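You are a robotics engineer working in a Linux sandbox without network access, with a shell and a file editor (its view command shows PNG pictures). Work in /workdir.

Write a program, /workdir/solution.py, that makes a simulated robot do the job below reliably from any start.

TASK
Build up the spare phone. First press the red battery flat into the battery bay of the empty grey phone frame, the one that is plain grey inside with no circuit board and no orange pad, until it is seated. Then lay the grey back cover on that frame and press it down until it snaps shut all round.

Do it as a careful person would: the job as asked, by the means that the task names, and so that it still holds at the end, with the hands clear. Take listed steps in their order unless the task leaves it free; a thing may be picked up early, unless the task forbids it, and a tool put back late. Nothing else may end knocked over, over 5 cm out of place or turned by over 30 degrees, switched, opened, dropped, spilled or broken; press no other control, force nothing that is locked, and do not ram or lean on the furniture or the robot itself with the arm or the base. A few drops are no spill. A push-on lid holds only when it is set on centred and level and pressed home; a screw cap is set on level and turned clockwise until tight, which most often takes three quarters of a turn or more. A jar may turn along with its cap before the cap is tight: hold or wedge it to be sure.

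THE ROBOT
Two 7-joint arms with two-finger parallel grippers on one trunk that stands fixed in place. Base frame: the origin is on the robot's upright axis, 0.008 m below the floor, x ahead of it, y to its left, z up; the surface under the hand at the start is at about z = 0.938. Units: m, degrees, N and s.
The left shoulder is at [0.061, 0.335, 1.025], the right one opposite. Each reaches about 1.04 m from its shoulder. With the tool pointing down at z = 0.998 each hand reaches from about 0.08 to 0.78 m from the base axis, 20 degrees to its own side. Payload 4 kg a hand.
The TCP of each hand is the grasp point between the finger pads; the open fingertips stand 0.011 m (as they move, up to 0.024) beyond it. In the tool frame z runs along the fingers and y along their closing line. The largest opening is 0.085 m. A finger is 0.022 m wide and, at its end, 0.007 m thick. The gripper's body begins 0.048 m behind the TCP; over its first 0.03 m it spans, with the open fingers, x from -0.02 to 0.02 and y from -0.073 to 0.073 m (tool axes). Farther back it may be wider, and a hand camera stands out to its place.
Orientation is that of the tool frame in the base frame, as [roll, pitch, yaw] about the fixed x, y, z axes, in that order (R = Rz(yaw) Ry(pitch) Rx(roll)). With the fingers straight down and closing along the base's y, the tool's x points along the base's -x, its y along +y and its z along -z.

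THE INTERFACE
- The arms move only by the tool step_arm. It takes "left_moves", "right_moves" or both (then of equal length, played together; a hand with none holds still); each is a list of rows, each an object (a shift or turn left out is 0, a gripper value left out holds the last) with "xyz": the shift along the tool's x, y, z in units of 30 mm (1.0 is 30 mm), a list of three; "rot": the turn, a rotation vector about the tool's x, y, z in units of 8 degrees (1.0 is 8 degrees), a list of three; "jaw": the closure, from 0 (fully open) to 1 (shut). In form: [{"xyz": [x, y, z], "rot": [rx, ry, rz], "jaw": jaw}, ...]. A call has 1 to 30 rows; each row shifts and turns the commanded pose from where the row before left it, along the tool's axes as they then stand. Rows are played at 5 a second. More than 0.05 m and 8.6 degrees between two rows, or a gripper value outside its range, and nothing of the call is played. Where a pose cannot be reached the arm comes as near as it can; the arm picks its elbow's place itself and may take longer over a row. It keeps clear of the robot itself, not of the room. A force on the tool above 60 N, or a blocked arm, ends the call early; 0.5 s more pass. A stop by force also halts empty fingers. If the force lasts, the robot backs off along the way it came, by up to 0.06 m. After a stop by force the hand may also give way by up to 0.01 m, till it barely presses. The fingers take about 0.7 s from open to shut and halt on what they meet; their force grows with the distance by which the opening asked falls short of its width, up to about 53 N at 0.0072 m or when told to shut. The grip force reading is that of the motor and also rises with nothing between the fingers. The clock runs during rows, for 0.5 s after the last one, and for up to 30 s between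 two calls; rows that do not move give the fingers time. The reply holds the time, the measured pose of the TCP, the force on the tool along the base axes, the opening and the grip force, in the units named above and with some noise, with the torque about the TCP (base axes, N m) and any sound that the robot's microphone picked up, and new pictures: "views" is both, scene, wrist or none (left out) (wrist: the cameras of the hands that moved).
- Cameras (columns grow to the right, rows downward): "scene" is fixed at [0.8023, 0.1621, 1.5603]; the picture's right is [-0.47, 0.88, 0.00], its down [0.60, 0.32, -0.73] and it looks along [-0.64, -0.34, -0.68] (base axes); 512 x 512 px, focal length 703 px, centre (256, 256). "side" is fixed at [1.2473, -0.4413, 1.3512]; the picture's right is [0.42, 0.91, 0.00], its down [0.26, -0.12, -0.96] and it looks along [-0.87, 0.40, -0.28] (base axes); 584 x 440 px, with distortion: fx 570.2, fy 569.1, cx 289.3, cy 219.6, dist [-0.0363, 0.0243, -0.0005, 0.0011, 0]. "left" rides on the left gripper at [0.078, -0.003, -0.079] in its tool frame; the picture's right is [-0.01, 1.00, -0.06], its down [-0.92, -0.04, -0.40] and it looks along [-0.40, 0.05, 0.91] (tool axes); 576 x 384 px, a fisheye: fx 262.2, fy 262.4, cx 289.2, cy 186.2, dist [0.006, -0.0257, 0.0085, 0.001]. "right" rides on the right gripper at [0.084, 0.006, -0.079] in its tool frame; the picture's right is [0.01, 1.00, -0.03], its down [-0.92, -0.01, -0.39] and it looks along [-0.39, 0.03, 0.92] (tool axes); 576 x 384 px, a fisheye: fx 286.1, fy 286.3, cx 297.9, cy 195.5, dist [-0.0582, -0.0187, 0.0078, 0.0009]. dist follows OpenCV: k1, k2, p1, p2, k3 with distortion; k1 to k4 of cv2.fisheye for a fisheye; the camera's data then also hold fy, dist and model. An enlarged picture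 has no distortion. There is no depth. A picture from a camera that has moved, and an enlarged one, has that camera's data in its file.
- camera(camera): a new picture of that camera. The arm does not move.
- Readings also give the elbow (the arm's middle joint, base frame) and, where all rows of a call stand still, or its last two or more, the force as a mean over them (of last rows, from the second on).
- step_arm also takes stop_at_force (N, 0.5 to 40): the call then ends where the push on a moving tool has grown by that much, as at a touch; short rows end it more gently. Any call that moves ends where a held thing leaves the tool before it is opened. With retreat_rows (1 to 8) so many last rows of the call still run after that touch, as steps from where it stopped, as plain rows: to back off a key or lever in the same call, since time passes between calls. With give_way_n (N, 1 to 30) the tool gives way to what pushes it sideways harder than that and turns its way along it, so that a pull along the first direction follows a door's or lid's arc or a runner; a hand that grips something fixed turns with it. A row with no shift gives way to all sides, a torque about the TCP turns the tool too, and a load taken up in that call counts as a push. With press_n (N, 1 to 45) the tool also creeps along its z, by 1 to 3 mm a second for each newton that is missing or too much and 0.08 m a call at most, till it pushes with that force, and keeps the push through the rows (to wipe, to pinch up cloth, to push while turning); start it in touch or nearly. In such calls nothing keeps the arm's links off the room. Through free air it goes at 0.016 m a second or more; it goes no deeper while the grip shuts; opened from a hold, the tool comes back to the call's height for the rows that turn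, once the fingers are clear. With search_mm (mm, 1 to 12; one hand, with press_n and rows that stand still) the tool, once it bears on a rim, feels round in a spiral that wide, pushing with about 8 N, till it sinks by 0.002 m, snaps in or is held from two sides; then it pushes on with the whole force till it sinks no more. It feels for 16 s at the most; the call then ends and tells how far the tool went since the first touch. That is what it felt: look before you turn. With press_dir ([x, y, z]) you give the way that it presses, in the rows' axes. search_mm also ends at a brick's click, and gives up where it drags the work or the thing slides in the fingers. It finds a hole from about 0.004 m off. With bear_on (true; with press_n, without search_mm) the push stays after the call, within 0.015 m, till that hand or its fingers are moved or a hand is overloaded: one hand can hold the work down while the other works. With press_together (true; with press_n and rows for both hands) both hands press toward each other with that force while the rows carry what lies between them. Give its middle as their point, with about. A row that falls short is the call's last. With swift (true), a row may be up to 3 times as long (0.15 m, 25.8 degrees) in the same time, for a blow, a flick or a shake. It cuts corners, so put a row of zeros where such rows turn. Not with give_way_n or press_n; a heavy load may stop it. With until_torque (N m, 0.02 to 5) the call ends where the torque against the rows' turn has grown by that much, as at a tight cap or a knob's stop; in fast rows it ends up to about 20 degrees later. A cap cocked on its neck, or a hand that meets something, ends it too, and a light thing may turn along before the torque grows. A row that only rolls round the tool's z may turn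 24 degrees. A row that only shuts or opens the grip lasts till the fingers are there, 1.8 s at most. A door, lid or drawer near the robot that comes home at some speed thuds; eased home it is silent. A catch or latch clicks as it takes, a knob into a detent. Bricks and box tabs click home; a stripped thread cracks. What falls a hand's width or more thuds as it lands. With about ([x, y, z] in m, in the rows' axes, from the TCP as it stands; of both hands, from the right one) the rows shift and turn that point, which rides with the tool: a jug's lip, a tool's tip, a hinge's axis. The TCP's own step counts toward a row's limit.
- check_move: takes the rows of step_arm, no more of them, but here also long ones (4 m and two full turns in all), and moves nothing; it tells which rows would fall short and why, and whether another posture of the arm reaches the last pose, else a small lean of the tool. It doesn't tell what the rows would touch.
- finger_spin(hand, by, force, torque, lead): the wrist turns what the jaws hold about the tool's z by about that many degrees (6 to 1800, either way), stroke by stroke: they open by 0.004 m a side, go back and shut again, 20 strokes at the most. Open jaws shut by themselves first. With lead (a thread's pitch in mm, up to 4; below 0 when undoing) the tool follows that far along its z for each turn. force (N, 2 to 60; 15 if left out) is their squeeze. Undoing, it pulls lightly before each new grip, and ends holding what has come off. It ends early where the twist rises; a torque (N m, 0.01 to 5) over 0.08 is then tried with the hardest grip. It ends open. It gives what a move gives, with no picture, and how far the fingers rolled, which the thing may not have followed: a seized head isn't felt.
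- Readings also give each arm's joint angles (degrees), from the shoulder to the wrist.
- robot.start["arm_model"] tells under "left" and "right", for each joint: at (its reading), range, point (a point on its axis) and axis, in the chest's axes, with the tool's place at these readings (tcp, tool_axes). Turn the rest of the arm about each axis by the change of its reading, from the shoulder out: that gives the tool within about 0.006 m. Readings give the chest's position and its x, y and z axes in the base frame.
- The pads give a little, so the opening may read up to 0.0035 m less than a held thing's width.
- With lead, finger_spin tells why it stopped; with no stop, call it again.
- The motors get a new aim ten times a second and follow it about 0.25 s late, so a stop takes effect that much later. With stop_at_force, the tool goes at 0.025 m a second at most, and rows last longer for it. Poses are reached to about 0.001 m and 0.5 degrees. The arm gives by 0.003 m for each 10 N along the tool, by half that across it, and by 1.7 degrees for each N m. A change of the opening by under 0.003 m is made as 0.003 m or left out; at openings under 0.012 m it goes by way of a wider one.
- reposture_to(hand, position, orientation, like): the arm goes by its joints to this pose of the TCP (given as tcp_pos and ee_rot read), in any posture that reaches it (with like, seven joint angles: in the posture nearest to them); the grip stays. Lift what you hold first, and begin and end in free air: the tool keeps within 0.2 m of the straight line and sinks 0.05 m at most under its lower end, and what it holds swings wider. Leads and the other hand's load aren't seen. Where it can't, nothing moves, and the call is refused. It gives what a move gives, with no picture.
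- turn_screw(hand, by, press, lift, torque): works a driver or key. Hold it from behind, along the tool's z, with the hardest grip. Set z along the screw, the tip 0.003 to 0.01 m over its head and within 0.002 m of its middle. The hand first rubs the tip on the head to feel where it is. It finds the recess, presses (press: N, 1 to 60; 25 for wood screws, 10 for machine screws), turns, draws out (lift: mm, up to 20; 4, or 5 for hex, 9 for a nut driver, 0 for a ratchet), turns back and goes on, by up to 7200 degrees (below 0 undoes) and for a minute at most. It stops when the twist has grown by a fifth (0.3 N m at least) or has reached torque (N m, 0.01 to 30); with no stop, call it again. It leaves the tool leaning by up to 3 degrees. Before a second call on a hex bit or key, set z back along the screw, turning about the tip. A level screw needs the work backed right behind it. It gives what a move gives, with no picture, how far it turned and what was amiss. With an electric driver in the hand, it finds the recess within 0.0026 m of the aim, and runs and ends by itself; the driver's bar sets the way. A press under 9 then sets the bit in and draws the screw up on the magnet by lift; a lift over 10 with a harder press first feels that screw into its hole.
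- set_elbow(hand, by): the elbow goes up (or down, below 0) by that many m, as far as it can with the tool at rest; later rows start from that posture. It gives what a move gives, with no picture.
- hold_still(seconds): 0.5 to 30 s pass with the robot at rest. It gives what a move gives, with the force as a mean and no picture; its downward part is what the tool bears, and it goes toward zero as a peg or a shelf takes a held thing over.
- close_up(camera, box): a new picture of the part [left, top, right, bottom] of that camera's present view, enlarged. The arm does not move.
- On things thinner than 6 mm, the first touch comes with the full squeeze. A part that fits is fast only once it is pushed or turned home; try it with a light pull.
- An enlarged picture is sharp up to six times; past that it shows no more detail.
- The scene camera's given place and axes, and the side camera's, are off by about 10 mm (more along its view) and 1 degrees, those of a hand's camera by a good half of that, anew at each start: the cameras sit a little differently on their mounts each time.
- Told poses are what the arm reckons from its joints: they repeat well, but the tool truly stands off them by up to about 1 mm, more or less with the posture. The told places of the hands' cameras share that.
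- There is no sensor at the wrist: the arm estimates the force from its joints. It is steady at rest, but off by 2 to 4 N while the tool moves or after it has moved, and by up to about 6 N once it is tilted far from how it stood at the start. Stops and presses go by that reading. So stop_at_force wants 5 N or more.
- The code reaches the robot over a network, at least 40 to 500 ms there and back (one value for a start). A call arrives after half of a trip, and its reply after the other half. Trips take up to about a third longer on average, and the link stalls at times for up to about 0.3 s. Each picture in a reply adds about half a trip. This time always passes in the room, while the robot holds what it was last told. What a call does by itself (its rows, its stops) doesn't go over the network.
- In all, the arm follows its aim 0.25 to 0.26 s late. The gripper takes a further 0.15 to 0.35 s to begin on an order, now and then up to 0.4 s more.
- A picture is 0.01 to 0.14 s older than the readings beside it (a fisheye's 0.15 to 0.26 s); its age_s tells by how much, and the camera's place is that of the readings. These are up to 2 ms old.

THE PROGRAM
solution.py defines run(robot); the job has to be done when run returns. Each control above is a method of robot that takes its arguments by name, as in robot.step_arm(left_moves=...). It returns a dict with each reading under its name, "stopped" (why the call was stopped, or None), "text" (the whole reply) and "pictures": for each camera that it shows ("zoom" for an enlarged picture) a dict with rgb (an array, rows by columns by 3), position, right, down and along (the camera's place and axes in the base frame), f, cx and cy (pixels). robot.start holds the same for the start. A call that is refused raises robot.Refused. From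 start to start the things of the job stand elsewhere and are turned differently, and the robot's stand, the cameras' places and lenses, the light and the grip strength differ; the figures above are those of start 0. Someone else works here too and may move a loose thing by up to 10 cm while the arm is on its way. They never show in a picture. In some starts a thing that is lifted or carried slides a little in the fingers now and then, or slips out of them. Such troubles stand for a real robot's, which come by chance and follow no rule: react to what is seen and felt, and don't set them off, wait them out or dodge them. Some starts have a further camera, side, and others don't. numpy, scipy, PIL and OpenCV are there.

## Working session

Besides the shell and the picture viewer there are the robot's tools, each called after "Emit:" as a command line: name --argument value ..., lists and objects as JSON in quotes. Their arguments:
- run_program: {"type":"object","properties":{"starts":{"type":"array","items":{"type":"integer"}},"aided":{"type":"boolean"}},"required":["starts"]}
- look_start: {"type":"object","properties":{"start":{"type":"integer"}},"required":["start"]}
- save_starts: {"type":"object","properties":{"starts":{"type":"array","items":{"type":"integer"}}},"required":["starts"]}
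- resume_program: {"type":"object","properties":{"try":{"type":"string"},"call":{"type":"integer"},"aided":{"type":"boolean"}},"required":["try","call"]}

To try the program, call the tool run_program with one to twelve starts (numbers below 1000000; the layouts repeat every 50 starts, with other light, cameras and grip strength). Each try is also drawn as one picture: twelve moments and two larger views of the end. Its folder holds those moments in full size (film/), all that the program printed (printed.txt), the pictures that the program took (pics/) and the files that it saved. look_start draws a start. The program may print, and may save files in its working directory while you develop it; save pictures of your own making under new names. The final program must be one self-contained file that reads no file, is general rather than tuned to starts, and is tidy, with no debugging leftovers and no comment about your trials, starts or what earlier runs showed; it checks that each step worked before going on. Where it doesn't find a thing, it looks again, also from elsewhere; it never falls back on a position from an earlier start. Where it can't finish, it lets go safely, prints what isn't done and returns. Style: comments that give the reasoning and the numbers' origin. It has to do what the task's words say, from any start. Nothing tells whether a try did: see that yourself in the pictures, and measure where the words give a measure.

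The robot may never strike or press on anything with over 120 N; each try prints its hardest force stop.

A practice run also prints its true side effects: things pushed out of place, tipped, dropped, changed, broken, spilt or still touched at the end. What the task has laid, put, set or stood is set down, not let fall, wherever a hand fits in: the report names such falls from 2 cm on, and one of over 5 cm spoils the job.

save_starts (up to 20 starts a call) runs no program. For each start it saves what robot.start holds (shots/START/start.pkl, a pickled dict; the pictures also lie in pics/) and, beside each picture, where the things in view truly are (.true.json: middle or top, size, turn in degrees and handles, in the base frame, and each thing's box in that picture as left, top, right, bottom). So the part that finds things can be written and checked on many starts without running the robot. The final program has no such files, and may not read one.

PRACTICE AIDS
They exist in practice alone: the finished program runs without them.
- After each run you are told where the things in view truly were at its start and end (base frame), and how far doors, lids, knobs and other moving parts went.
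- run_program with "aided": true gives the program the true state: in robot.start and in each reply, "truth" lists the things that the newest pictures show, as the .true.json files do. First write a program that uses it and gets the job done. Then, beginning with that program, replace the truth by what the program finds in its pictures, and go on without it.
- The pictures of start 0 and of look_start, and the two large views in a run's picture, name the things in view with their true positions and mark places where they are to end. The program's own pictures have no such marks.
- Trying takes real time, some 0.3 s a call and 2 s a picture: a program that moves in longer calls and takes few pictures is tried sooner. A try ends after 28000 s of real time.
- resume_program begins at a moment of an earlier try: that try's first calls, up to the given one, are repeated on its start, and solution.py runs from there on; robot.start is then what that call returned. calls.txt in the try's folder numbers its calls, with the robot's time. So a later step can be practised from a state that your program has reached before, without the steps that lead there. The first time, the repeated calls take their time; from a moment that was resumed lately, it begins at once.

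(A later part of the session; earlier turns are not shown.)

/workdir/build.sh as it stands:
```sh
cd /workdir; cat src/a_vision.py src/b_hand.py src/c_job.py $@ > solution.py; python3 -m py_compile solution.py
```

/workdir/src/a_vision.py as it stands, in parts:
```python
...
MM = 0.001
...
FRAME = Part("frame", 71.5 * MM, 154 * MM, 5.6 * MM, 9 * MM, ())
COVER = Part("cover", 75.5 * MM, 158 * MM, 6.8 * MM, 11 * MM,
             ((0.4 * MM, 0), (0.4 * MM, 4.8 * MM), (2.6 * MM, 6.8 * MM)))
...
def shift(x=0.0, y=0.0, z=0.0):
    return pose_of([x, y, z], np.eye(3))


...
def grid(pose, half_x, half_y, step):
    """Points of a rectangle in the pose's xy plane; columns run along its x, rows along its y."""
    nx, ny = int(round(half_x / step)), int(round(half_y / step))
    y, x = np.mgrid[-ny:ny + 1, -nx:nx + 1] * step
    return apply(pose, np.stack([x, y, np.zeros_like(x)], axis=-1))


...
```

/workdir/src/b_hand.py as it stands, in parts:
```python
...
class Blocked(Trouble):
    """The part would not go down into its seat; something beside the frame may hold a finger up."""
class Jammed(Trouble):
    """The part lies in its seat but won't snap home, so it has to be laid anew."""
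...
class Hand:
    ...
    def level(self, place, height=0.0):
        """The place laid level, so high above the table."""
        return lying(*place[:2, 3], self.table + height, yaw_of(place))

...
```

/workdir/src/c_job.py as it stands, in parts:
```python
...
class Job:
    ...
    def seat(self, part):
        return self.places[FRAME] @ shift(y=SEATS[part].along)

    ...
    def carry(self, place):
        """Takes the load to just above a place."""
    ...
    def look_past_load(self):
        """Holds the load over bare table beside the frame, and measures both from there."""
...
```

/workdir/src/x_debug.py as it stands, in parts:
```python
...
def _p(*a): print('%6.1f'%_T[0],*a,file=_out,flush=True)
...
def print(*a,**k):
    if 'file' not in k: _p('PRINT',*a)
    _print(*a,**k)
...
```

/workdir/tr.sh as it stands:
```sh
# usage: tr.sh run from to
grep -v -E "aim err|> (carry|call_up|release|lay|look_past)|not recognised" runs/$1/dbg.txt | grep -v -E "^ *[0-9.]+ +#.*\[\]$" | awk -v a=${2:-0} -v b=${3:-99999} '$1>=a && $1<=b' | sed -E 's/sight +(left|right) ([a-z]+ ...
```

Emit:
run_program --starts '[50,58,60,61,63,64,65,66]'

```text
start 50: the program ran to its end; ended at 279 s after 150 calls; force stops 0; side effects: none; picture: runs/030_start50/film.png
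truly, at the start (base frame, m): spare phone frame middle [0.42, -0.027, 0.941], turned -96.0 degrees; grey back cover middle [0.446, -0.195, 0.941], turned -175.0 degrees; red phone battery middle [0.425, 0.13, 0.94], turned 87.0 degrees; battery bracket middle [0.603, -0.119, 0.945], turned to 0.0 degrees (shut 0.0, open 95.0); black phone under repair middle [0.625, -0.123, 0.941], turned 139.0 degrees; green phone battery middle [0.638, -0.108, 0.942], turned 139.0 degrees; black back cover middle [0.609, -0.361, 0.942], turned 173.0 degrees; customer phone middle [0.609, -0.361, 0.941], turned 173.0 degrees; scrap shield can middle [0.598, 0.063, 0.946], turned -134.0 degrees; scrap shield can middle [0.603, 0.082, 0.946], turned 106.0 degrees; steel scrap dish middle [0.606, 0.071, 0.947], turned 106.0 degrees; scrap shield can middle [0.617, 0.069, 0.946], turned -14.0 degrees; corroded green board middle [0.62, 0.233, 0.939], turned -174.0 degrees; alcohol dispenser dish middle [0.61, -0.499, 1.023], slid to -0.0 (shut 0.0, open 0.005); black spudger middle [0.742, -0.141, 0.94], turned 122.0 degrees; hot plate dial middle [0.706, 0.025, 0.996], turned to 0.0 degrees (shut 0.0, open 90.0)
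truly, at the end (base frame, m): spare phone frame middle [0.421, -0.027, 0.941], turned -96.0 degrees; alcohol dispenser dish middle [0.61, -0.499, 1.023], slid to -0.0 (shut 0.0, open 0.005); alcohol dispenser middle [0.61, -0.499, 0.977], turned 94.0 degrees; black back cover middle [0.609, -0.361, 0.942], turned 173.0 degrees; customer phone middle [0.609, -0.361, 0.941], turned 173.0 degrees; blue opening pick middle [0.746, -0.451, 0.948], turned 106.0 degrees; corroded green board middle [0.62, 0.233, 0.939], turned -174.0 degrees; phone middle frame middle [0.732, -0.356, 0.95], turned 179.0 degrees; soldering iron lead middle [0.689, 0.67, 0.942]; cleaner start button middle [0.705, 0.197, 1.011], slid to -0.0 (shut 0.0, open 0.003); small green antenna board middle [0.747, -0.288, 0.952], turned 179.0 degrees; curing lamp button middle [0.815, 0.352, 1.007], slid to -0.0 (shut 0.0, open 0.003); blue keypad board middle [0.813, -0.512, 0.95], turned 100.0 degrees; charging port board middle [0.796, -0.36, 0.948], turned 74.0 degrees
truly, parts that move: battery bracket turns from 0 (shut) to 95 (open) degrees: 0 at the start, 0 to 0 on the way, 0 at the end; alcohol dispenser dish slides from 0 (shut) to 5 (open) mm: -0 at the start, -0 to -0 on the way, -0 at the end; hot plate dial turns from 0 (shut) to 90 (open) degrees: 0 at the start, 0 to 0 on the way, 0 at the end; cleaner start button slides from 0 (shut) to 3 (open) mm: -0 at the start, -0 to -0 on the way, -0 at the end; curing lamp button slides from 0 (shut) to 3 (open) mm: -0 at the start, -0 to -0 on the way, -0 at the end
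The battery is pressed home.
The cover is pressed home.

start 58: the program ran to its end; ended at 277 s after 173 calls; force stops 0; side effects: none; picture: runs/030_start58/film.png
truly, at the start (base frame, m): spare phone frame middle [0.553, -0.054, 0.934], turned -26.0 degrees; red phone battery middle [0.486, 0.086, 0.933], turned 77.0 degrees; grey back cover middle [0.477, -0.244, 0.934], turned -168.0 degrees; scrap shield can middle [0.638, 0.082, 0.939], turned -145.0 degrees; scrap shield can middle [0.646, 0.099, 0.939], turned 95.0 degrees; steel scrap dish middle [0.647, 0.088, 0.94], turned 95.0 degrees; scrap shield can middle [0.657, 0.084, 0.939], turned -25.0 degrees; corroded green board middle [0.692, 0.197, 0.932], turned 162.0 degrees; hot plate dial middle [0.764, -0.02, 0.989], turned to 0.0 degrees (shut 0.0, open 90.0); battery bracket middle [0.647, -0.143, 0.938], turned to 0.0 degrees (shut 0.0, open 95.0); black back cover middle [0.643, -0.392, 0.935], turned 178.0 degrees; customer phone middle [0.643, -0.392, 0.934], turned 178.0 degrees; black phone under repair middle [0.667, -0.154, 0.934], turned 123.0 degrees; green phone battery middle [0.684, -0.143, 0.935], turned 123.0 degrees; alcohol dispenser dish middle [0.617, -0.561, 1.016], slid to -0.0 (shut 0.0, open 0.005); alcohol dispenser middle [0.617, -0.561, 0.97], turned 112.0 degrees
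truly, at the end (base frame, m): spare phone frame middle [0.554, -0.053, 0.934], turned -26.0 degrees; alcohol dispenser dish middle [0.617, -0.561, 1.016], slid to -0.0 (shut 0.0, open 0.005); alcohol dispenser middle [0.617, -0.561, 0.97], turned 112.0 degrees; black back cover middle [0.643, -0.392, 0.935], turned 178.0 degrees; customer phone middle [0.643, -0.392, 0.934], turned 178.0 degrees; blue opening pick middle [0.776, -0.498, 0.941], turned 103.0 degrees; phone middle frame middle [0.768, -0.402, 0.943], turned 176.0 degrees; small green antenna board middle [0.786, -0.335, 0.945], turned 176.0 degrees
truly, parts that move: hot plate dial turns from 0 (shut) to 90 (open) degrees: 0 at the start, 0 to 0 on the way, 0 at the end; battery bracket turns from 0 (shut) to 95 (open) degrees: 0 at the start, 0 to 0 on the way, 0 at the end; alcohol dispenser dish slides from 0 (shut) to 5 (open) mm: -0 at the start, -0 to -0 on the way, -0 at the end; cleaner start button slides from 0 (shut) to 3 (open) mm: -0 at the start, -0 to -0 on the way, -0 at the end; bracket screw turns from 0 (shut) to 720 (open) degrees: 0 at the start, 0 to 0 on the way, 0 at the end; cleaner lid turns from 0 (shut) to 100 (open) degrees: -0 at the start, -0 to -0 on the way, -0 at the end
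The battery is pressed home.
Looking again: the cover slipped out of the fingers.
Looking again: the cover slipped out of the fingers.
The cover is pressed home.

start 60: the program ran to its end; ended at 220 s after 138 calls; force stops 0; side effects: none; picture: runs/030_start60/film.png
truly, at the start (base frame, m): spare phone frame middle [0.483, -0.019, 0.94], turned -136.0 degrees; red phone battery middle [0.492, 0.088, 0.939], turned 77.0 degrees; scrap shield can middle [0.656, 0.083, 0.945], turned -129.0 degrees; scrap shield can middle [0.659, 0.102, 0.945], turned 111.0 degrees; steel scrap dish middle [0.663, 0.092, 0.947], turned 111.0 degrees; scrap shield can middle [0.674, 0.09, 0.945], turned -9.0 degrees; corroded green board middle [0.703, 0.209, 0.938], turned 166.0 degrees; grey back cover middle [0.506, -0.233, 0.941], turned 159.0 degrees; cleaner start button middle [0.779, 0.152, 1.01], slid to -0.0 (shut 0.0, open 0.003); hot plate dial middle [0.773, -0.02, 0.995], turned to 0.0 degrees (shut 0.0, open 90.0); green phone battery middle [0.686, -0.141, 0.941], turned 174.0 degrees; battery bracket middle [0.663, -0.17, 0.944], turned to 0.0 degrees (shut 0.0, open 95.0); black phone under repair middle [0.684, -0.161, 0.94], turned 174.0 degrees; ultrasonic cleaner middle [0.87, 0.183, 0.983], turned -96.0 degrees
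truly, at the end (base frame, m): spare phone frame middle [0.557, -0.036, 0.94], turned -136.0 degrees; alcohol dispenser dish middle [0.619, -0.538, 1.023], slid to -0.0 (shut 0.0, open 0.005); alcohol dispenser middle [0.619, -0.538, 0.976], turned 61.0 degrees; black back cover middle [0.65, -0.394, 0.941], turned 176.0 degrees; customer phone middle [0.65, -0.394, 0.94], turned 176.0 degrees; phone middle frame middle [0.783, -0.402, 0.949], turned 177.0 degrees; blue opening pick middle [0.793, -0.497, 0.947], turned 104.0 degrees
truly, parts that move: cleaner start button slides from 0 (shut) to 3 (open) mm: -0 at the start, -0 to -0 on the way, -0 at the end; hot plate dial turns from 0 (shut) to 90 (open) degrees: 0 at the start, 0 to 0 on the way, 0 at the end; battery bracket turns from 0 (shut) to 95 (open) degrees: 0 at the start, 0 to 0 on the way, 0 at the end; cleaner lid turns from 0 (shut) to 100 (open) degrees: -0 at the start, -0 to -0 on the way, -0 at the end; alcohol dispenser dish slides from 0 (shut) to 5 (open) mm: -0 at the start, -0 to -0 on the way, -0 at the end
The battery is pressed home.
The cover is pressed home.

start 61: the program ran to its end; ended at 214 s after 125 calls; force stops 0; side effects: none; picture: runs/030_start61/film.png
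truly, at the start (base frame, m): spare phone frame middle [0.43, 0.071, 0.934], turned 122.0 degrees; grey back cover middle [0.453, -0.108, 0.935], turned -176.0 degrees; red phone battery middle [0.415, 0.214, 0.933], turned 93.0 degrees; scrap shield can middle [0.567, 0.208, 0.94], turned -156.0 degrees; steel scrap dish middle [0.577, 0.213, 0.941], turned 84.0 degrees; scrap shield can middle [0.578, 0.224, 0.94], turned 84.0 degrees; scrap shield can middle [0.586, 0.206, 0.94], turned -36.0 degrees; battery bracket middle [0.619, -0.027, 0.938], turned to 0.0 degrees (shut 0.0, open 95.0); green phone battery middle [0.603, 0.007, 0.935], turned -123.0 degrees; bracket screw middle [0.632, -0.035, 0.939], turned to 0.0 degrees (shut 0.0, open 720.0); black phone under repair middle [0.62, -0.004, 0.935], turned -123.0 degrees; black back cover middle [0.651, -0.243, 0.935], turned -176.0 degrees; customer phone middle [0.651, -0.243, 0.934], turned -176.0 degrees; corroded green board middle [0.564, 0.359, 0.932], turned 180.0 degrees; cleaner start button middle [0.658, 0.334, 1.004], slid to -0.0 (shut 0.0, open 0.003); hot plate dial middle [0.688, 0.164, 0.989], turned to 0.0 degrees (shut 0.0, open 90.0)
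truly, at the end (base frame, m): spare phone frame middle [0.431, 0.072, 0.934], turned 122.0 degrees; alcohol dispenser dish middle [0.651, -0.39, 1.017], slid to -0.0 (shut 0.0, open 0.005); corroded green board middle [0.564, 0.359, 0.932], turned 180.0 degrees; alcohol dispenser middle [0.651, -0.39, 0.97], turned 55.0 degrees; curing lamp button middle [0.74, 0.505, 1.0], slid to -0.0 (shut 0.0, open 0.003); cleaner lid middle [0.765, 0.386, 1.027], turned to -0.0 degrees (shut 0.0, open 100.0); ultrasonic cleaner middle [0.74, 0.383, 0.977], turned -84.0 degrees; scrap shield can middle [0.578, 0.224, 0.94], turned 84.0 degrees; scrap shield can middle [0.567, 0.208, 0.94], turned -156.0 degrees; steel scrap dish middle [0.577, 0.213, 0.941], turned 84.0 degrees; scrap shield can middle [0.586, 0.206, 0.94], turned -36.0 degrees; black back cover middle [0.651, -0.243, 0.935], turned -176.0 degrees; customer phone middle [0.651, -0.243, 0.934], turned -176.0 degrees; curing lamp tray middle [0.772, 0.547, 0.945], slid to 0.0 (shut 0.0, open 0.175); glue curing lamp middle [0.8, 0.55, 0.964], turned -84.0 degrees; soldering iron lead middle [0.562, 0.797, 0.935]
truly, parts that move: battery bracket turns from 0 (shut) to 95 (open) degrees: 0 at the start, 0 to 0 on the way, 0 at the end; bracket screw turns from 0 (shut) to 720 (open) degrees: 0 at the start, 0 to 0 on the way, 0 at the end; cleaner start button slides from 0 (shut) to 3 (open) mm: -0 at the start, -0 to -0 on the way, -0 at the end; hot plate dial turns from 0 (shut) to 90 (open) degrees: 0 at the start, 0 to 0 on the way, 0 at the end; alcohol dispenser dish slides from 0 (shut) to 5 (open) mm: -0 at the start, -0 to -0 on the way, -0 at the end; phone power key slides from 0 (shut) to 1 (open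) mm: -0 at the start, -0 to -0 on the way, -0 at the end; curing lamp button slides from 0 (shut) to 3 (open) mm: -0 at the start, -0 to -0 on the way, -0 at the end; cleaner lid turns from 0 (shut) to 100 (open) degrees: -0 at the start, -0 to -0 on the way, -0 at the end
The battery is pressed home.
The cover is pressed home.

start 63: the program ran to its end; ended at 280 s after 147 calls; force stops 0; side effects: none; picture: runs/030_start63/film.png
truly, at the start (base frame, m): spare phone frame middle [0.382, -0.023, 0.925], turned 19.0 degrees; red phone battery middle [0.439, 0.094, 0.924], turned 96.0 degrees; grey back cover middle [0.446, -0.228, 0.926], turned 177.0 degrees; scrap shield can middle [0.593, 0.073, 0.93], turned -159.0 degrees; scrap shield can middle [0.605, 0.088, 0.93], turned 81.0 degrees; steel scrap dish middle [0.603, 0.077, 0.932], turned 81.0 degrees; scrap shield can middle [0.612, 0.07, 0.93], turned -39.0 degrees; corroded green board middle [0.607, 0.239, 0.923], turned 171.0 degrees; cleaner start button middle [0.698, 0.186, 0.995], slid to -0.0 (shut 0.0, open 0.003); hot plate dial middle [0.703, 0.014, 0.98], turned to 0.0 degrees (shut 0.0, open 90.0); battery bracket middle [0.596, -0.154, 0.929], turned to 0.0 degrees (shut 0.0, open 95.0); black phone under repair middle [0.617, -0.144, 0.925], turned 174.0 degrees; green phone battery middle [0.619, -0.125, 0.926], turned 174.0 degrees; phone power key middle [0.573, -0.392, 0.925], slid to -0.0 (shut 0.0, open 0.001); black back cover middle [0.609, -0.369, 0.926], turned -177.0 degrees; customer phone middle [0.609, -0.369, 0.925], turned -177.0 degrees
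truly, at the end (base frame, m): spare phone frame middle [0.383, -0.022, 0.925], turned 19.0 degrees; alcohol dispenser dish middle [0.592, -0.524, 1.008], slid to -0.0 (shut 0.0, open 0.005); alcohol dispenser middle [0.592, -0.524, 0.961], turned 70.0 degrees; black back cover middle [0.609, -0.369, 0.926], turned -177.0 degrees; customer phone middle [0.609, -0.369, 0.925], turned -177.0 degrees; corroded green board middle [0.607, 0.239, 0.923], turned 171.0 degrees; soldering iron lead middle [0.669, 0.658, 0.926]; blue opening pick middle [0.755, -0.461, 0.932], turned 108.0 degrees; phone middle frame middle [0.739, -0.366, 0.934], turned -179.0 degrees; cleaner start button middle [0.698, 0.186, 0.995], slid to -0.0 (shut 0.0, open 0.003); curing lamp button middle [0.804, 0.343, 0.991], slid to -0.0 (shut 0.0, open 0.003); small green antenna board middle [0.752, -0.298, 0.936], turned -179.0 degrees; battery bracket middle [0.596, -0.154, 0.929], turned to 0.0 degrees (shut 0.0, open 95.0)
truly, parts that move: cleaner start button slides from 0 (shut) to 3 (open) mm: -0 at the start, -0 to -0 on the way, -0 at the end; hot plate dial turns from 0 (shut) to 90 (open) degrees: 0 at the start, 0 to 0 on the way, 0 at the end; battery bracket turns from 0 (shut) to 95 (open) degrees: 0 at the start, 0 to 0 on the way, 0 at the end; phone power key slides from 0 (shut) to 1 (open) mm: -0 at the start, -0 to -0 on the way, -0 at the end; cleaner lid turns from 0 (shut) to 100 (open) degrees: -0 at the start, -0 to -0 on the way, -0 at the end; alcohol dispenser dish slides from 0 (shut) to 5 (open) mm: -0 at the start, -0 to -0 on the way, -0 at the end; curing lamp button slides from 0 (shut) to 3 (open) mm: -0 at the start, -0 to -0 on the way, -0 at the end
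The battery is pressed home.
The cover is pressed home.

start 64: the program ran to its end; ended at 238 s after 121 calls; force stops 0; side effects: none; picture: runs/030_start64/film.png
truly, at the start (base frame, m): spare phone frame middle [0.349, -0.016, 0.939], turned -161.0 degrees; grey back cover middle [0.444, -0.216, 0.94], turned 168.0 degrees; red phone battery middle [0.414, 0.113, 0.938], turned 75.0 degrees; battery bracket middle [0.615, -0.129, 0.943], turned to 0.0 degrees (shut 0.0, open 95.0); black phone under repair middle [0.634, -0.117, 0.94], turned -175.0 degrees; green phone battery middle [0.632, -0.097, 0.94], turned -175.0 degrees; phone power key middle [0.593, -0.365, 0.939], slid to -0.0 (shut 0.0, open 0.001); scrap shield can middle [0.572, 0.09, 0.944], turned 170.0 degrees; steel scrap dish middle [0.583, 0.088, 0.946], turned 50.0 degrees; scrap shield can middle [0.587, 0.078, 0.944], turned -70.0 degrees; black back cover middle [0.633, -0.352, 0.94], turned 171.0 degrees; scrap shield can middle [0.59, 0.096, 0.944], turned 50.0 degrees; customer phone middle [0.633, -0.352, 0.939], turned 171.0 degrees; corroded green board middle [0.604, 0.247, 0.937], turned 166.0 degrees; hot plate dial middle [0.704, 0.037, 0.994], turned to 0.0 degrees (shut 0.0, open 90.0); cleaner start button middle [0.69, 0.208, 1.009], slid to -0.0 (shut 0.0, open 0.003)
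truly, at the end (base frame, m): spare phone frame middle [0.349, -0.016, 0.939], turned -161.0 degrees; alcohol dispenser dish middle [0.628, -0.492, 1.022], slid to -0.0 (shut 0.0, open 0.005); alcohol dispenser middle [0.628, -0.492, 0.975], turned 90.0 degrees; phone power key middle [0.593, -0.365, 0.939], slid to -0.0 (shut 0.0, open 0.001); black back cover middle [0.633, -0.352, 0.94], turned 171.0 degrees; customer phone middle [0.633, -0.352, 0.939], turned 171.0 degrees; corroded green board middle [0.604, 0.247, 0.937], turned 166.0 degrees; soldering iron lead middle [0.639, 0.679, 0.94]; curing lamp button middle [0.789, 0.37, 1.005], slid to -0.0 (shut 0.0, open 0.003); cleaner start button middle [0.69, 0.208, 1.009], slid to -0.0 (shut 0.0, open 0.003); blue opening pick middle [0.779, -0.435, 0.946], turned 111.0 degrees; phone middle frame middle [0.758, -0.341, 0.948], turned -176.0 degrees; battery charger middle [0.808, 0.545, 0.946], turned -89.0 degrees; cleaner lid middle [0.803, 0.25, 1.032], turned to -0.0 degrees (shut 0.0, open 100.0)
truly, parts that move: battery bracket turns from 0 (shut) to 95 (open) degrees: 0 at the start, 0 to 0 on the way, 0 at the end; phone power key slides from 0 (shut) to 1 (open) mm: -0 at the start, -0 to -0 on the way, -0 at the end; hot plate dial turns from 0 (shut) to 90 (open) degrees: 0 at the start, 0 to 0 on the way, 0 at the end; cleaner start button slides from 0 (shut) to 3 (open) mm: -0 at the start, -0 to -0 on the way, -0 at the end; curing lamp button slides from 0 (shut) to 3 (open) mm: -0 at the start, -0 to -0 on the way, -0 at the end; alcohol dispenser dish slides from 0 (shut) to 5 (open) mm: -0 at the start, -0 to -0 on the way, -0 at the end; cleaner lid turns from 0 (shut) to 100 (open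) degrees: -0 at the start, -0 to -0 on the way, -0 at the end
The battery is pressed home.
The cover is pressed home.

start 65: the program ran to its end; ended at 207 s after 129 calls; force stops 0; side effects: none; picture: runs/030_start65/film.png
truly, at the start (base frame, m): spare phone frame middle [0.494, 0.067, 0.936], turned -159.0 degrees; grey back cover middle [0.483, -0.142, 0.936], turned 172.0 degrees; red phone battery middle [0.446, 0.183, 0.935], turned 109.0 degrees; scrap shield can middle [0.6, 0.213, 0.941], turned 164.0 degrees; steel scrap dish middle [0.61, 0.21, 0.942], turned 44.0 degrees; scrap shield can middle [0.613, 0.2, 0.941], turned -76.0 degrees; scrap shield can middle [0.618, 0.218, 0.941], turned 44.0 degrees; battery bracket middle [0.667, -0.068, 0.94], turned to 0.0 degrees (shut 0.0, open 95.0); green phone battery middle [0.663, -0.031, 0.937], turned -140.0 degrees; black phone under repair middle [0.676, -0.047, 0.936], turned -140.0 degrees; corroded green board middle [0.622, 0.323, 0.934], turned -174.0 degrees; black back cover middle [0.674, -0.279, 0.937], turned 179.0 degrees; cleaner start button middle [0.71, 0.29, 1.006], slid to -0.0 (shut 0.0, open 0.003); customer phone middle [0.674, -0.279, 0.936], turned 179.0 degrees; hot plate dial middle [0.732, 0.119, 0.991], turned to 0.0 degrees (shut 0.0, open 90.0); alcohol dispenser dish middle [0.679, -0.419, 1.018], slid to -0.0 (shut 0.0, open 0.005)
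truly, at the end (base frame, m): spare phone frame middle [0.495, 0.067, 0.936], turned -159.0 degrees; alcohol dispenser dish middle [0.679, -0.419, 1.018], slid to -0.0 (shut 0.0, open 0.005); alcohol dispenser middle [0.679, -0.419, 0.972], turned 104.0 degrees; corroded green board middle [0.622, 0.323, 0.934], turned -174.0 degrees; cleaner start button middle [0.71, 0.29, 1.006], slid to -0.0 (shut 0.0, open 0.003); scrap shield can middle [0.6, 0.213, 0.941], turned 164.0 degrees; black back cover middle [0.674, -0.279, 0.937], turned 179.0 degrees; customer phone middle [0.674, -0.279, 0.936], turned 179.0 degrees; scrap shield can middle [0.618, 0.218, 0.941], turned 44.0 degrees; steel scrap dish middle [0.61, 0.21, 0.942], turned 44.0 degrees; scrap shield can middle [0.613, 0.2, 0.941], turned -76.0 degrees; cleaner lid middle [0.82, 0.336, 1.028], turned to -0.0 degrees (shut 0.0, open 100.0); soldering iron lead middle [0.636, 0.757, 0.937]; ultrasonic cleaner middle [0.795, 0.335, 0.979], turned -87.0 degrees
truly, parts that move: battery bracket turns from 0 (shut) to 95 (open) degrees: 0 at the start, 0 to 0 on the way, 0 at the end; cleaner start button slides from 0 (shut) to 3 (open) mm: -0 at the start, -0 to -0 on the way, -0 at the end; hot plate dial turns from 0 (shut) to 90 (open) degrees: 0 at the start, 0 to 0 on the way, 0 at the end; alcohol dispenser dish slides from 0 (shut) to 5 (open) mm: -0 at the start, -0 to -0 on the way, -0 at the end; curing lamp button slides from 0 (shut) to 3 (open) mm: -0 at the start, -0 to -0 on the way, -0 at the end; cleaner lid turns from 0 (shut) to 100 (open) degrees: -0 at the start, -0 to -0 on the way, -0 at the end
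The battery is pressed home.
The cover is pressed home.

start 66: the program ran to its end; ended at 286 s after 157 calls; force stops 0; side effects: none; picture: runs/030_start66/film.png
truly, at the start (base frame, m): spare phone frame middle [0.519, 0.016, 0.925], turned -169.0 degrees; grey back cover middle [0.52, -0.163, 0.926], turned -161.0 degrees; red phone battery middle [0.504, 0.172, 0.924], turned 101.0 degrees; scrap shield can middle [0.641, 0.146, 0.93], turned 121.0 degrees; scrap shield can middle [0.642, 0.127, 0.93], turned -119.0 degrees; steel scrap dish middle [0.647, 0.136, 0.932], turned 121.0 degrees; battery bracket middle [0.695, -0.106, 0.929], turned to 0.0 degrees (shut 0.0, open 95.0); scrap shield can middle [0.658, 0.136, 0.93], turned 1.0 degrees; green phone battery middle [0.689, -0.07, 0.926], turned -138.0 degrees; black phone under repair middle [0.703, -0.084, 0.926], turned -138.0 degrees; black back cover middle [0.706, -0.303, 0.926], turned -178.0 degrees; customer phone middle [0.706, -0.303, 0.925], turned -178.0 degrees; corroded green board middle [0.687, 0.291, 0.923], turned 166.0 degrees; alcohol dispenser dish middle [0.691, -0.438, 1.008], slid to -0.0 (shut 0.0, open 0.005); cleaner start button middle [0.772, 0.257, 0.995], slid to -0.0 (shut 0.0, open 0.003); alcohol dispenser middle [0.691, -0.438, 0.961], turned 65.0 degrees
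truly, at the end (base frame, m): spare phone frame middle [0.52, 0.017, 0.925], turned -169.0 degrees; alcohol dispenser dish middle [0.691, -0.438, 1.008], slid to -0.0 (shut 0.0, open 0.005); alcohol dispenser middle [0.691, -0.438, 0.961], turned 65.0 degrees; corroded green board middle [0.687, 0.291, 0.923], turned 166.0 degrees; black back cover middle [0.706, -0.303, 0.926], turned -178.0 degrees; customer phone middle [0.706, -0.303, 0.925], turned -178.0 degrees; cleaner start button middle [0.772, 0.257, 0.995], slid to -0.0 (shut 0.0, open 0.003)
truly, parts that move: battery bracket turns from 0 (shut) to 95 (open) degrees: 0 at the start, 0 to 0 on the way, 0 at the end; alcohol dispenser dish slides from 0 (shut) to 5 (open) mm: -0 at the start, -0 to -0 on the way, -0 at the end; cleaner start button slides from 0 (shut) to 3 (open) mm: -0 at the start, -0 to -0 on the way, -0 at the end; hot plate dial turns from 0 (shut) to 90 (open) degrees: 0 at the start, 0 to 0 on the way, 0 at the end
The battery is pressed home.
The cover is pressed home.
```

```bash
cd /workdir && cat > sm.py <<'E'
import sys,glob,re
for d in sorted(sum([glob.glob(f'runs/{a}*') for a in sys.argv[1:]],[])):
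    out=[]
    for l in open(d+'/dbg.txt'):
        w=l.split()
        if len(w)<2: continue
        if w[1]=='lower': out.append('L'+w[-1][:-1])
        elif w[1]=='feel': out.append('f'+w[-1][:-1])
        elif w[1]=='>' and w[2] in('pick','shove','sweep_into_bay','survey'): out.append('['+w[2][:5]+(' '+w[3][:3] if len(w)>3 else '')+']')
        elif w[1]=='mount': out.append('cal'+w[-1][:-1])
        elif w[1]=='PRINT' and 'Looking' in l: out.append('<'+' '.join(w[5:8])+'>')
        elif w[1].startswith('#'):
            if re.match(r'\d+$',w[3]): out.append('P'+w[3])
            out+=['*'+h.upper() for h in re.findall(r"heard: ([a-z ,]+)",l)]
    print(d[5:],' '.join(out))
E
python3 sm.py 030; ls runs/030_start60 runs/030_start60/film
```

```text
030_start50 [surve] cal0.16 [pick bat] L5.3 f6.8 P20 *SNAP f5.7 f5.8 f5.7 cal0.07 [pick cov] L1.4 f8.8 P20 f8.6 P36 *SNAP f7.4 f7.6 f7.6
030_start58 [surve] cal0.12 [pick bat] L5.2 f6.7 P20 *SNAP f5.7 f5.6 f5.7 [pick cov] <cover slipped out> [pick cov] <cover slipped out> [pick cov] L5.6 L1.3 f8.6 P20 *SNAP f7.5 f7.4 f7.2
030_start60 [surve] cal0.09 [pick bat] L5.8 f6.9 P20 *SNAP f5.8 f5.9 f5.8 [pick cov] L6.1 L2.0 f8.9 P20 *SNAP f7.7 f7.7 f7.6
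030_start61 [surve] cal0.09 [pick bat] L5.7 f6.9 P20 f6.7 P36 *SNAP f5.8 f5.8 f5.6 [pick cov] L1.7 f8.6 P20 f8.6 P36 *SNAP f7.4 f7.3 f7.4
030_start63 [surve] cal0.07 [pick bat] L5.8 f6.9 P20 *SNAP f5.8 f5.8 f5.7 cal0.06 [pick cov] L1.6 f8.7 P20 f8.5 P36 *SNAP f7.3 f7.5 f7.5
030_start64 [surve] cal0.34 cal0.11 cal0.15 cal0.18 cal0.39 cal0.39 [pick bat] L5.9 f6.7 P20 *SNAP f5.8 f5.6 f5.6 [pick cov] *SNAP L0.8 f7.4 P20 f7.6 f7.3 f7.5
030_start65 [surve] cal0.21 cal0.21 cal0.11 cal0.11 cal0.26 cal0.15 [pick bat] L5.6 *SNAP f5.8 P20 f5.7 f5.6 f5.7 [pick cov] L5.4 L1.5 f8.6 P20 *SNAP f7.5 f7.3 f7.3
030_start66 [surve] cal0.06 [pick bat] L5.7 f6.6 P20 *SNAP f5.8 f5.6 f5.7 cal0.07 [pick cov] L1.3 f8.5 P20 f8.7 P36 *SNAP f7.5 f7.1 f7.5
runs/030_start60:
calls.txt
dbg.txt
film
film.png
log.pkl
pics
printed.txt
solution.py

runs/030_start60/film:
00_0s.png
01_17s.png
02_31s.png
03_50s.png
04_72s.png
05_90s.png
06_108s.png
07_121s.png
08_146s.png
09_173s.png
10_192s.png
11_220s.png
```

View /workdir/runs/030_start60/film.png

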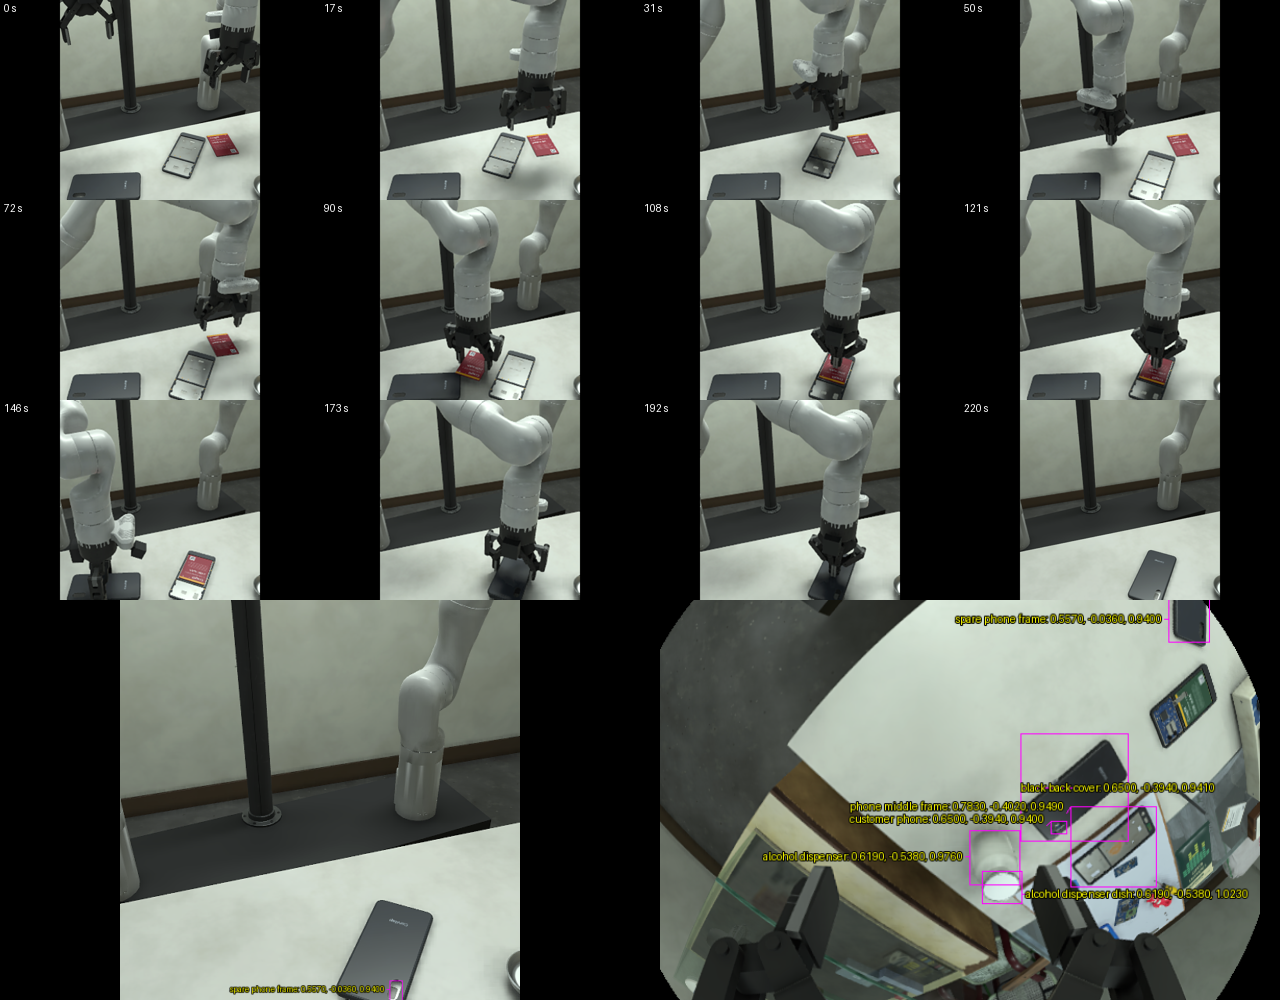

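```bash
cd /workdir && cat > src/e_misc.py <<'E'

_ONCE=set()
def _first(k):
    if k in _ONCE: return False
    _ONCE.add(k); return True
_ch0=Job.choose
def _choose(s,*p):
    if len(p)==2 and _first(('choose',s.to_do[0].name)): _p('FORCED HANDOVER'); return None
    return _ch0(s,*p)
Job.choose=_choose
_lay0=Job.lay
def _lay(s,part):
    if part is COVER and _first('lay'):
        s.look_past_load(); s.carry(s.seat(part)); raise Blocked('forced block')
    return _lay0(s,part)
Job.lay=_lay
_su0=Job.surroundings
def _surr(s,part,fit):
    r=_su0(s,part,fit)
    if part is FRAME and 'lay' in _ONCE and _first('surr'):
        r=np.vstack([r,grid(s.hand.level(fit.pose,FRAME.height)@shift(x=50*MM),6*MM,30*MM,MM).reshape(-1,3)])
    return r
Job.surroundings=_surr
_pr0=Job.press
def _press(s,part):
    if not s.hand.snapped and _first(('press',part.name)): raise Jammed('forced jam')
    return _pr0(s,part)
Job.press=_press
E
sh build.sh src/e_misc.py src/x_debug.py
```

```text
(no output)
```

Emit:
run_program --starts '[68,69,102]'

```text
start 68: the program ran to its end; ended at 462 s after 256 calls; force stops 0; side effects: none; picture: runs/031_start68/film.png
truly, at the start (base frame, m): spare phone frame middle [0.433, 0.09, 0.94], turned 106.0 degrees; grey back cover middle [0.506, -0.108, 0.941], turned 173.0 degrees; red phone battery middle [0.438, 0.21, 0.939], turned 88.0 degrees; battery bracket middle [0.662, 0.002, 0.944], turned to 0.0 degrees (shut 0.0, open 95.0); scrap shield can middle [0.615, 0.201, 0.946], turned 173.0 degrees; black phone under repair middle [0.685, 0.001, 0.941], turned 147.0 degrees; steel scrap dish middle [0.626, 0.2, 0.947], turned 53.0 degrees; scrap shield can middle [0.631, 0.19, 0.946], turned -67.0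 degrees; scrap shield can middle [0.633, 0.209, 0.946], turned 53.0 degrees; black back cover middle [0.698, -0.236, 0.941], turned -160.0 degrees; green phone battery middle [0.695, 0.018, 0.941], turned 147.0 degrees; customer phone middle [0.698, -0.236, 0.94], turned -160.0 degrees; corroded green board middle [0.614, 0.375, 0.938], turned 175.0 degrees
truly, at the end (base frame, m): spare phone frame middle [0.412, 0.083, 0.94], turned 106.0 degrees; corroded green board middle [0.614, 0.375, 0.938], turned 175.0 degrees; alcohol dispenser dish middle [0.722, -0.37, 1.023], slid to -0.0 (shut 0.0, open 0.005); alcohol dispenser middle [0.722, -0.37, 0.976], turned 110.0 degrees; phone power key middle [0.669, -0.268, 0.94], slid to -0.0 (shut 0.0, open 0.001); cleaner lid middle [0.81, 0.391, 1.033], turned to -0.0 degrees (shut 0.0, open 100.0); ultrasonic cleaner middle [0.785, 0.388, 0.983], turned -83.0 degrees; steel scrap dish middle [0.626, 0.2, 0.947], turned 53.0 degrees; scrap shield can middle [0.631, 0.19, 0.946], turned -67.0 degrees; black back cover middle [0.698, -0.236, 0.941], turned -160.0 degrees; customer phone middle [0.698, -0.236, 0.94], turned -160.0 degrees; soldering iron lead middle [0.602, 0.8, 0.941]
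truly, parts that move: battery bracket turns from 0 (shut) to 95 (open) degrees: 0 at the start, 0 to 0 on the way, 0 at the end; alcohol dispenser dish slides from 0 (shut) to 5 (open) mm: -0 at the start, -0 to -0 on the way, -0 at the end; hot plate dial turns from 0 (shut) to 90 (open) degrees: 0 at the start, 0 to 0 on the way, 0 at the end; cleaner start button slides from 0 (shut) to 3 (open) mm: -0 at the start, -0 to -0 on the way, -0 at the end; cleaner lid turns from 0 (shut) to 100 (open) degrees: -0 at the start, -0 to -0 on the way, -0 at the end; curing lamp button slides from 0 (shut) to 3 (open) mm: -0 at the start, -0 to -0 on the way, -0 at the end; bracket screw turns from 0 (shut) to 720 (open) degrees: 0 at the start, 0 to 0 on the way, 0 at the end; phone power key slides from 0 (shut) to 1 (open) mm: -0 at the start, -0 to -0 on the way, -0 at the end
The battery is pressed home.
Looking again: forced block.
Looking again: the frame had to be pushed clear of what lies beside it.
Looking again: forced jam.
The cover is pressed home.

start 69: the program ran to its end; ended at 488 s after 332 calls; force stops 0; side effects: none; picture: runs/031_start69/film.png
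truly, at the start (base frame, m): spare phone frame middle [0.485, 0.065, 0.924], turned -165.0 degrees; grey back cover middle [0.496, -0.138, 0.925], turned -170.0 degrees; red phone battery middle [0.452, 0.193, 0.923], turned 78.0 degrees; battery bracket middle [0.636, -0.034, 0.928], turned to 0.0 degrees (shut 0.0, open 95.0); black phone under repair middle [0.658, -0.041, 0.925], turned 134.0 degrees; black back cover middle [0.686, -0.269, 0.925], turned -179.0 degrees; green phone battery middle [0.673, -0.027, 0.925], turned 134.0 degrees; scrap shield can middle [0.616, 0.17, 0.93], turned -135.0 degrees; scrap shield can middle [0.621, 0.189, 0.93], turned 105.0 degrees; steel scrap dish middle [0.624, 0.178, 0.931], turned 105.0 degrees; black spudger middle [0.762, -0.098, 0.924], turned 88.0 degrees; scrap shield can middle [0.635, 0.176, 0.93], turned -15.0 degrees; alcohol dispenser dish middle [0.713, -0.456, 1.007], slid to -0.0 (shut 0.0, open 0.005); phone middle frame middle [0.806, -0.255, 0.933], turned -174.0 degrees; alcohol dispenser middle [0.713, -0.456, 0.96], turned 110.0 degrees; corroded green board middle [0.632, 0.334, 0.923], turned -178.0 degrees
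truly, at the end (base frame, m): spare phone frame middle [0.487, 0.065, 0.924], turned -166.0 degrees; alcohol dispenser dish middle [0.713, -0.456, 1.007], slid to -0.0 (shut 0.0, open 0.005); alcohol dispenser middle [0.713, -0.456, 0.96], turned 110.0 degrees; corroded green board middle [0.632, 0.334, 0.923], turned -178.0 degrees; black back cover middle [0.686, -0.269, 0.925], turned -179.0 degrees; customer phone middle [0.686, -0.269, 0.924], turned -179.0 degrees; scrap shield can middle [0.621, 0.189, 0.93], turned 105.0 degrees; steel scrap dish middle [0.624, 0.178, 0.931], turned 105.0 degrees; scrap shield can middle [0.616, 0.17, 0.93], turned -135.0 degrees; scrap shield can middle [0.635, 0.176, 0.93], turned -15.0 degrees; cleaner lid middle [0.83, 0.337, 1.017], turned to -0.0 degrees (shut 0.0, open 100.0); ultrasonic cleaner middle [0.805, 0.336, 0.968], turned -87.0 degrees
truly, parts that move: battery bracket turns from 0 (shut) to 95 (open) degrees: 0 at the start, 0 to 0 on the way, 0 at the end; alcohol dispenser dish slides from 0 (shut) to 5 (open) mm: -0 at the start, -0 to -0 on the way, -0 at the end; hot plate dial turns from 0 (shut) to 90 (open) degrees: 0 at the start, 0 to 0 on the way, 0 at the end; cleaner start button slides from 0 (shut) to 3 (open) mm: -0 at the start, -0 to -0 on the way, -0 at the end; cleaner lid turns from 0 (shut) to 100 (open) degrees: -0 at the start, -0 to -0 on the way, -0 at the end; curing lamp button slides from 0 (shut) to 3 (open) mm: -0 at the start, -0 to -0 on the way, -0 at the end; bracket screw turns from 0 (shut) to 720 (open) degrees: 0 at the start, 0 to 0 on the way, 0 at the end; phone power key slides from 0 (shut) to 1 (open) mm: -0 at the start, -0 to -0 on the way, -0 at the end
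Looking again: there is no free place for the battery.
The battery is pressed home.
Looking again: the cover slipped out of the fingers.
Looking again: forced jam.
Looking again: the cover slipped out of the fingers.
Looking again: the cover slipped out of the fingers.
The cover is pressed home.

start 102: the program ran to its end; ended at 596 s after 348 calls; force stops 0; side effects: none; picture: runs/031_start102/film.png
truly, at the start (base frame, m): spare phone frame middle [0.488, -0.079, 0.93], turned 113.0 degrees; grey back cover middle [0.527, -0.242, 0.931], turned -165.0 degrees; red phone battery middle [0.532, 0.081, 0.929], turned 85.0 degrees; bracket screw middle [0.68, -0.202, 0.935], turned to 0.0 degrees (shut 0.0, open 720.0); battery bracket middle [0.683, -0.187, 0.934], turned to 0.0 degrees (shut 0.0, open 95.0); scrap shield can middle [0.681, 0.0, 0.936], turned -151.0 degrees; scrap shield can middle [0.691, 0.017, 0.936], turned 89.0 degrees; steel scrap dish middle [0.691, 0.006, 0.937], turned 89.0 degrees; scrap shield can middle [0.7, 0.0, 0.936], turned -31.0 degrees; black phone under repair middle [0.705, -0.18, 0.931], turned 168.0 degrees; green phone battery middle [0.709, -0.161, 0.931], turned 168.0 degrees; black back cover middle [0.689, -0.396, 0.931], turned 168.0 degrees; corroded green board middle [0.709, 0.198, 0.929], turned 162.0 degrees
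truly, at the end (base frame, m): spare phone frame middle [0.471, -0.086, 0.93], turned 114.0 degrees; alcohol dispenser dish middle [0.695, -0.567, 1.013], slid to -0.0 (shut 0.0, open 0.005); alcohol dispenser middle [0.695, -0.567, 0.967], turned 107.0 degrees; black back cover middle [0.689, -0.396, 0.931], turned 168.0 degrees; customer phone middle [0.689, -0.396, 0.93], turned 168.0 degrees; bracket screw middle [0.68, -0.202, 0.935], turned to 0.0 degrees (shut 0.0, open 720.0)
truly, parts that move: bracket screw turns from 0 (shut) to 720 (open) degrees: 0 at the start, 0 to 0 on the way, 0 at the end; battery bracket turns from 0 (shut) to 95 (open) degrees: 0 at the start, 0 to 0 on the way, 0 at the end; cleaner start button slides from 0 (shut) to 3 (open) mm: -0 at the start, -0 to -0 on the way, -0 at the end; hot plate dial turns from 0 (shut) to 90 (open) degrees: 0 at the start, 0 to 0 on the way, 0 at the end; phone power key slides from 0 (shut) to 1 (open) mm: -0 at the start, -0 to -0 on the way, -0 at the end; alcohol dispenser dish slides from 0 (shut) to 5 (open) mm: -0 at the start, -0 to -0 on the way, -0 at the end; cleaner lid turns from 0 (shut) to 100 (open) degrees: -0 at the start, -0 to -0 on the way, -0 at the end
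Looking again: the battery slipped out of the fingers.
Looking again: forced jam.
Looking again: the battery had to be pushed to a better place.
The battery is pressed home.
Looking again: there is no free place for the cover.
Looking again: forced block.
Looking again: the frame had to be pushed clear of what lies beside it.
Looking again: forced jam.
Looking again: the cover slipped out of the fingers.
The cover is pressed home.
```

```bash
cd /workdir && python3 sm.py 031; sh tr.sh 031_start69 0 330 | grep -v "see " | cut -c1-130
```

```text
031_start102 [surve] cal0.13 [pick bat] <battery slipped out> [pick bat] L5.5 f7.0 <jam.> [surve] [pick bat] [sweep] <battery had to> f7.1 P20 *SNAP f5.8 f5.9 f5.8 cal0.09 [pick cov] <is no free> L1.2 [surve] [pick cov] <block.> L0.0 [surve] [shove fra] f-0.2 <frame had to> [surve] [pick cov] L1.1 f8.5 <jam.> [surve] [pick cov] <cover slipped out> [pick cov] L1.0 f8.3 P20 f8.6 P36 *SNAP f7.5 f7.2 f7.4
031_start68 [surve] cal0.10 [pick bat] L0.2 [pick bat] L5.5 *SNAP f5.9 P20 f5.9 f5.9 f5.9 [pick cov] L0.5 [pick cov] <block.> L0.0 [surve] [shove fra] f-0.1 <frame had to> [surve] [pick cov] L1.6 f9.0 <jam.> [surve] [pick cov] L1.2 f8.8 P20 *SNAP f7.5 f7.6 f7.5
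031_start69 [surve] cal0.13 [pick bat] <is no free> L0.2 [surve] [pick bat] L5.4 *SNAP f5.6 P20 f5.6 f5.6 f5.8 [pick cov] L0.6 [pick cov] <cover slipped out> [pick cov] L1.6 f8.8 <jam.> [surve] [pick cov] <cover slipped out> [pick cov] <cover slipped out> [pick cov] L4.0 L4.2 L1.5 f8.8 P20 *SNAP f7.6 f7.6 f7.8 P20 f7.8 P36 f7.8 P45 f7.5
   0.0 > survey 
   8.7 hole_detail view [489.34 -135.49 930.61 y-169.89 t0.67] -> 53.45
   8.7 FORCED HANDOVER
  37.0 free_place  fingertips [424.91 93.84 926.09 y77.79 t0.46] 22.00 (left) -> [400.91 85.84 925.61 y77.79 t0.00]
  45.7 touch -3.51
  47.7 free_place  fingertips [467.21 289.32 925.13 y77.79 t0.46] 22.00 (left) -> [467.21 289.32 925.61 y77.79 t0.00]
  58.2 touch -3.61
  60.1 mount [ 4.28 -5.58  1.02] [0.09 0.3  0.06] ([452.99 193.12 922.00 y77.86 t0.00] 0.13)
  60.1 > pick  battery
  64.5 hindrance [6 6 6 0 0 0 0 0 0 0 0 0 0 0 0 0 0 0 0 0 0]
  71.5 touch 0.30
  74.8 closed 61.2 tips 0.60
  76.2 PRINT Looking again: there is no free place for the battery.
  76.2 free_place  battery [453.37 193.00 922.00 y77.85 t0.00] 16.00 (left) -> [453.37 201.00 922.00 y77.85 t0.00]
  82.1       landed 0.02 0.39 0.27 yaw 0.15
  82.1 lower  [453.37 201.00 922.00 y77.85 t0.00] 3.00 -> 0.27
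  85.8 > survey 
 112.0 > pick  battery [0 0 0 0 0 0 0 0 0 0 0 0 0 0 0 0 0 0 0 0 0]
 124.3 touch 0.30
 127.4 closed 60.8 tips 0.63
 133.8 check_load change [-0.08 -0.08 -0.08] [ 0.28  0.1  -0.19]
 139.5       landed -0.55 0.20 5.49 yaw 0.12
 139.5 lower  [480.00 85.09 921.99 y-164.81 t0.23] 0.80 -> 5.49
 154.1    #95 step_arm  [0.4808, 0.0847, 0.9514] [0.2, 2.1, -0.3] 0.0 [60.4, 34.4, 49.8, 87.9, -27.3, 70.0, -111.9] ['heard: snap'
 154.1 feel  [480.05 84.62 926.02 y-164.79 t0.14] -> 5.60
 154.1 rests_in_seat  battery -> True
 154.1 > press  battery
 162.8 feel  [480.05 84.62 926.02 y-164.79 t0.14] -> 5.60
 168.0 feel  [474.03 106.78 926.06 y-164.79 t0.14] -> 5.60
 173.2 feel  [486.07 62.46 925.97 y-164.79 t0.14] -> 5.80
 174.8 PRINT The battery is pressed home.
 174.8 FORCED HANDOVER
 174.8 > pick  cover
 189.4 touch 0.59
 192.3 closed 75.7 tips 1.47
 193.7 free_place  cover [497.44 -138.67 922.40 y-169.81 t0.31] 16.00 (left right) -> [497.44 -138.67 922.00 y-169.81 t0.00]
 199.6       landed -0.18 0.09 0.61 yaw -0.39
 199.6 lower  [497.44 -138.67 922.00 y-169.81 t0.00] 3.00 -> 0.61
 206.8 > pick  cover [0 0 0 0 0 0 0 0 0 0 0 0 0 0 0 0 0 0 0 0 0]
 217.4 touch 0.59
 220.5 closed 75.7 tips 1.77
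 224.4    #135 step_arm  [0.538, -0.0234, 0.9638] [-1.1, 1.5, 1.8] 0.0709 [36.3, 42.6, 0.0, 58.7, -0.1, 78.5, 41.6] ['stopped in r
 224.4 PRINT Looking again: the cover slipped out of the fingers.
 237.4 rests_in_seat  cover -> False
 237.4 > pick  cover 0.00
 248.1 touch 1.15
 251.2 closed 75.7 tips 3.77
 256.9 check_load change [-0.09  1.12  0.26] [-0.53  0.14  0.46]
 268.6       landed -0.24 0.73 1.68 yaw -0.16
 268.6 lower  [487.26 63.76 922.14 y-164.59 t0.10] 0.35 -> 1.68
 282.4 feel  [487.09 63.90 923.71 y-164.80 t0.30] -> 8.80
 282.4 rests_in_seat  cover -> True
 282.4 > press  cover
 282.4 PRINT Looking again: forced jam.
 282.4 > survey 
 302.3 > pick  cover 0.00
 315.3 touch 0.46
 319.6 closed 75.7 tips 3.17
 324.9 check_load change [-0.03 -0.01 -0.78] [-0.02 -0.12 -0.17]
 326.7    #217 step_arm  [0.4862, 0.0642, 0.9651] [-0.9, 2.1, 0.8] 0.0709 [28.9, 30.1, -5.0, 81.5, 3.0, 68.5, 40.3] ['stopped in r
 326.7 PRINT Looking again: the cover slipped out of the fingers.
```

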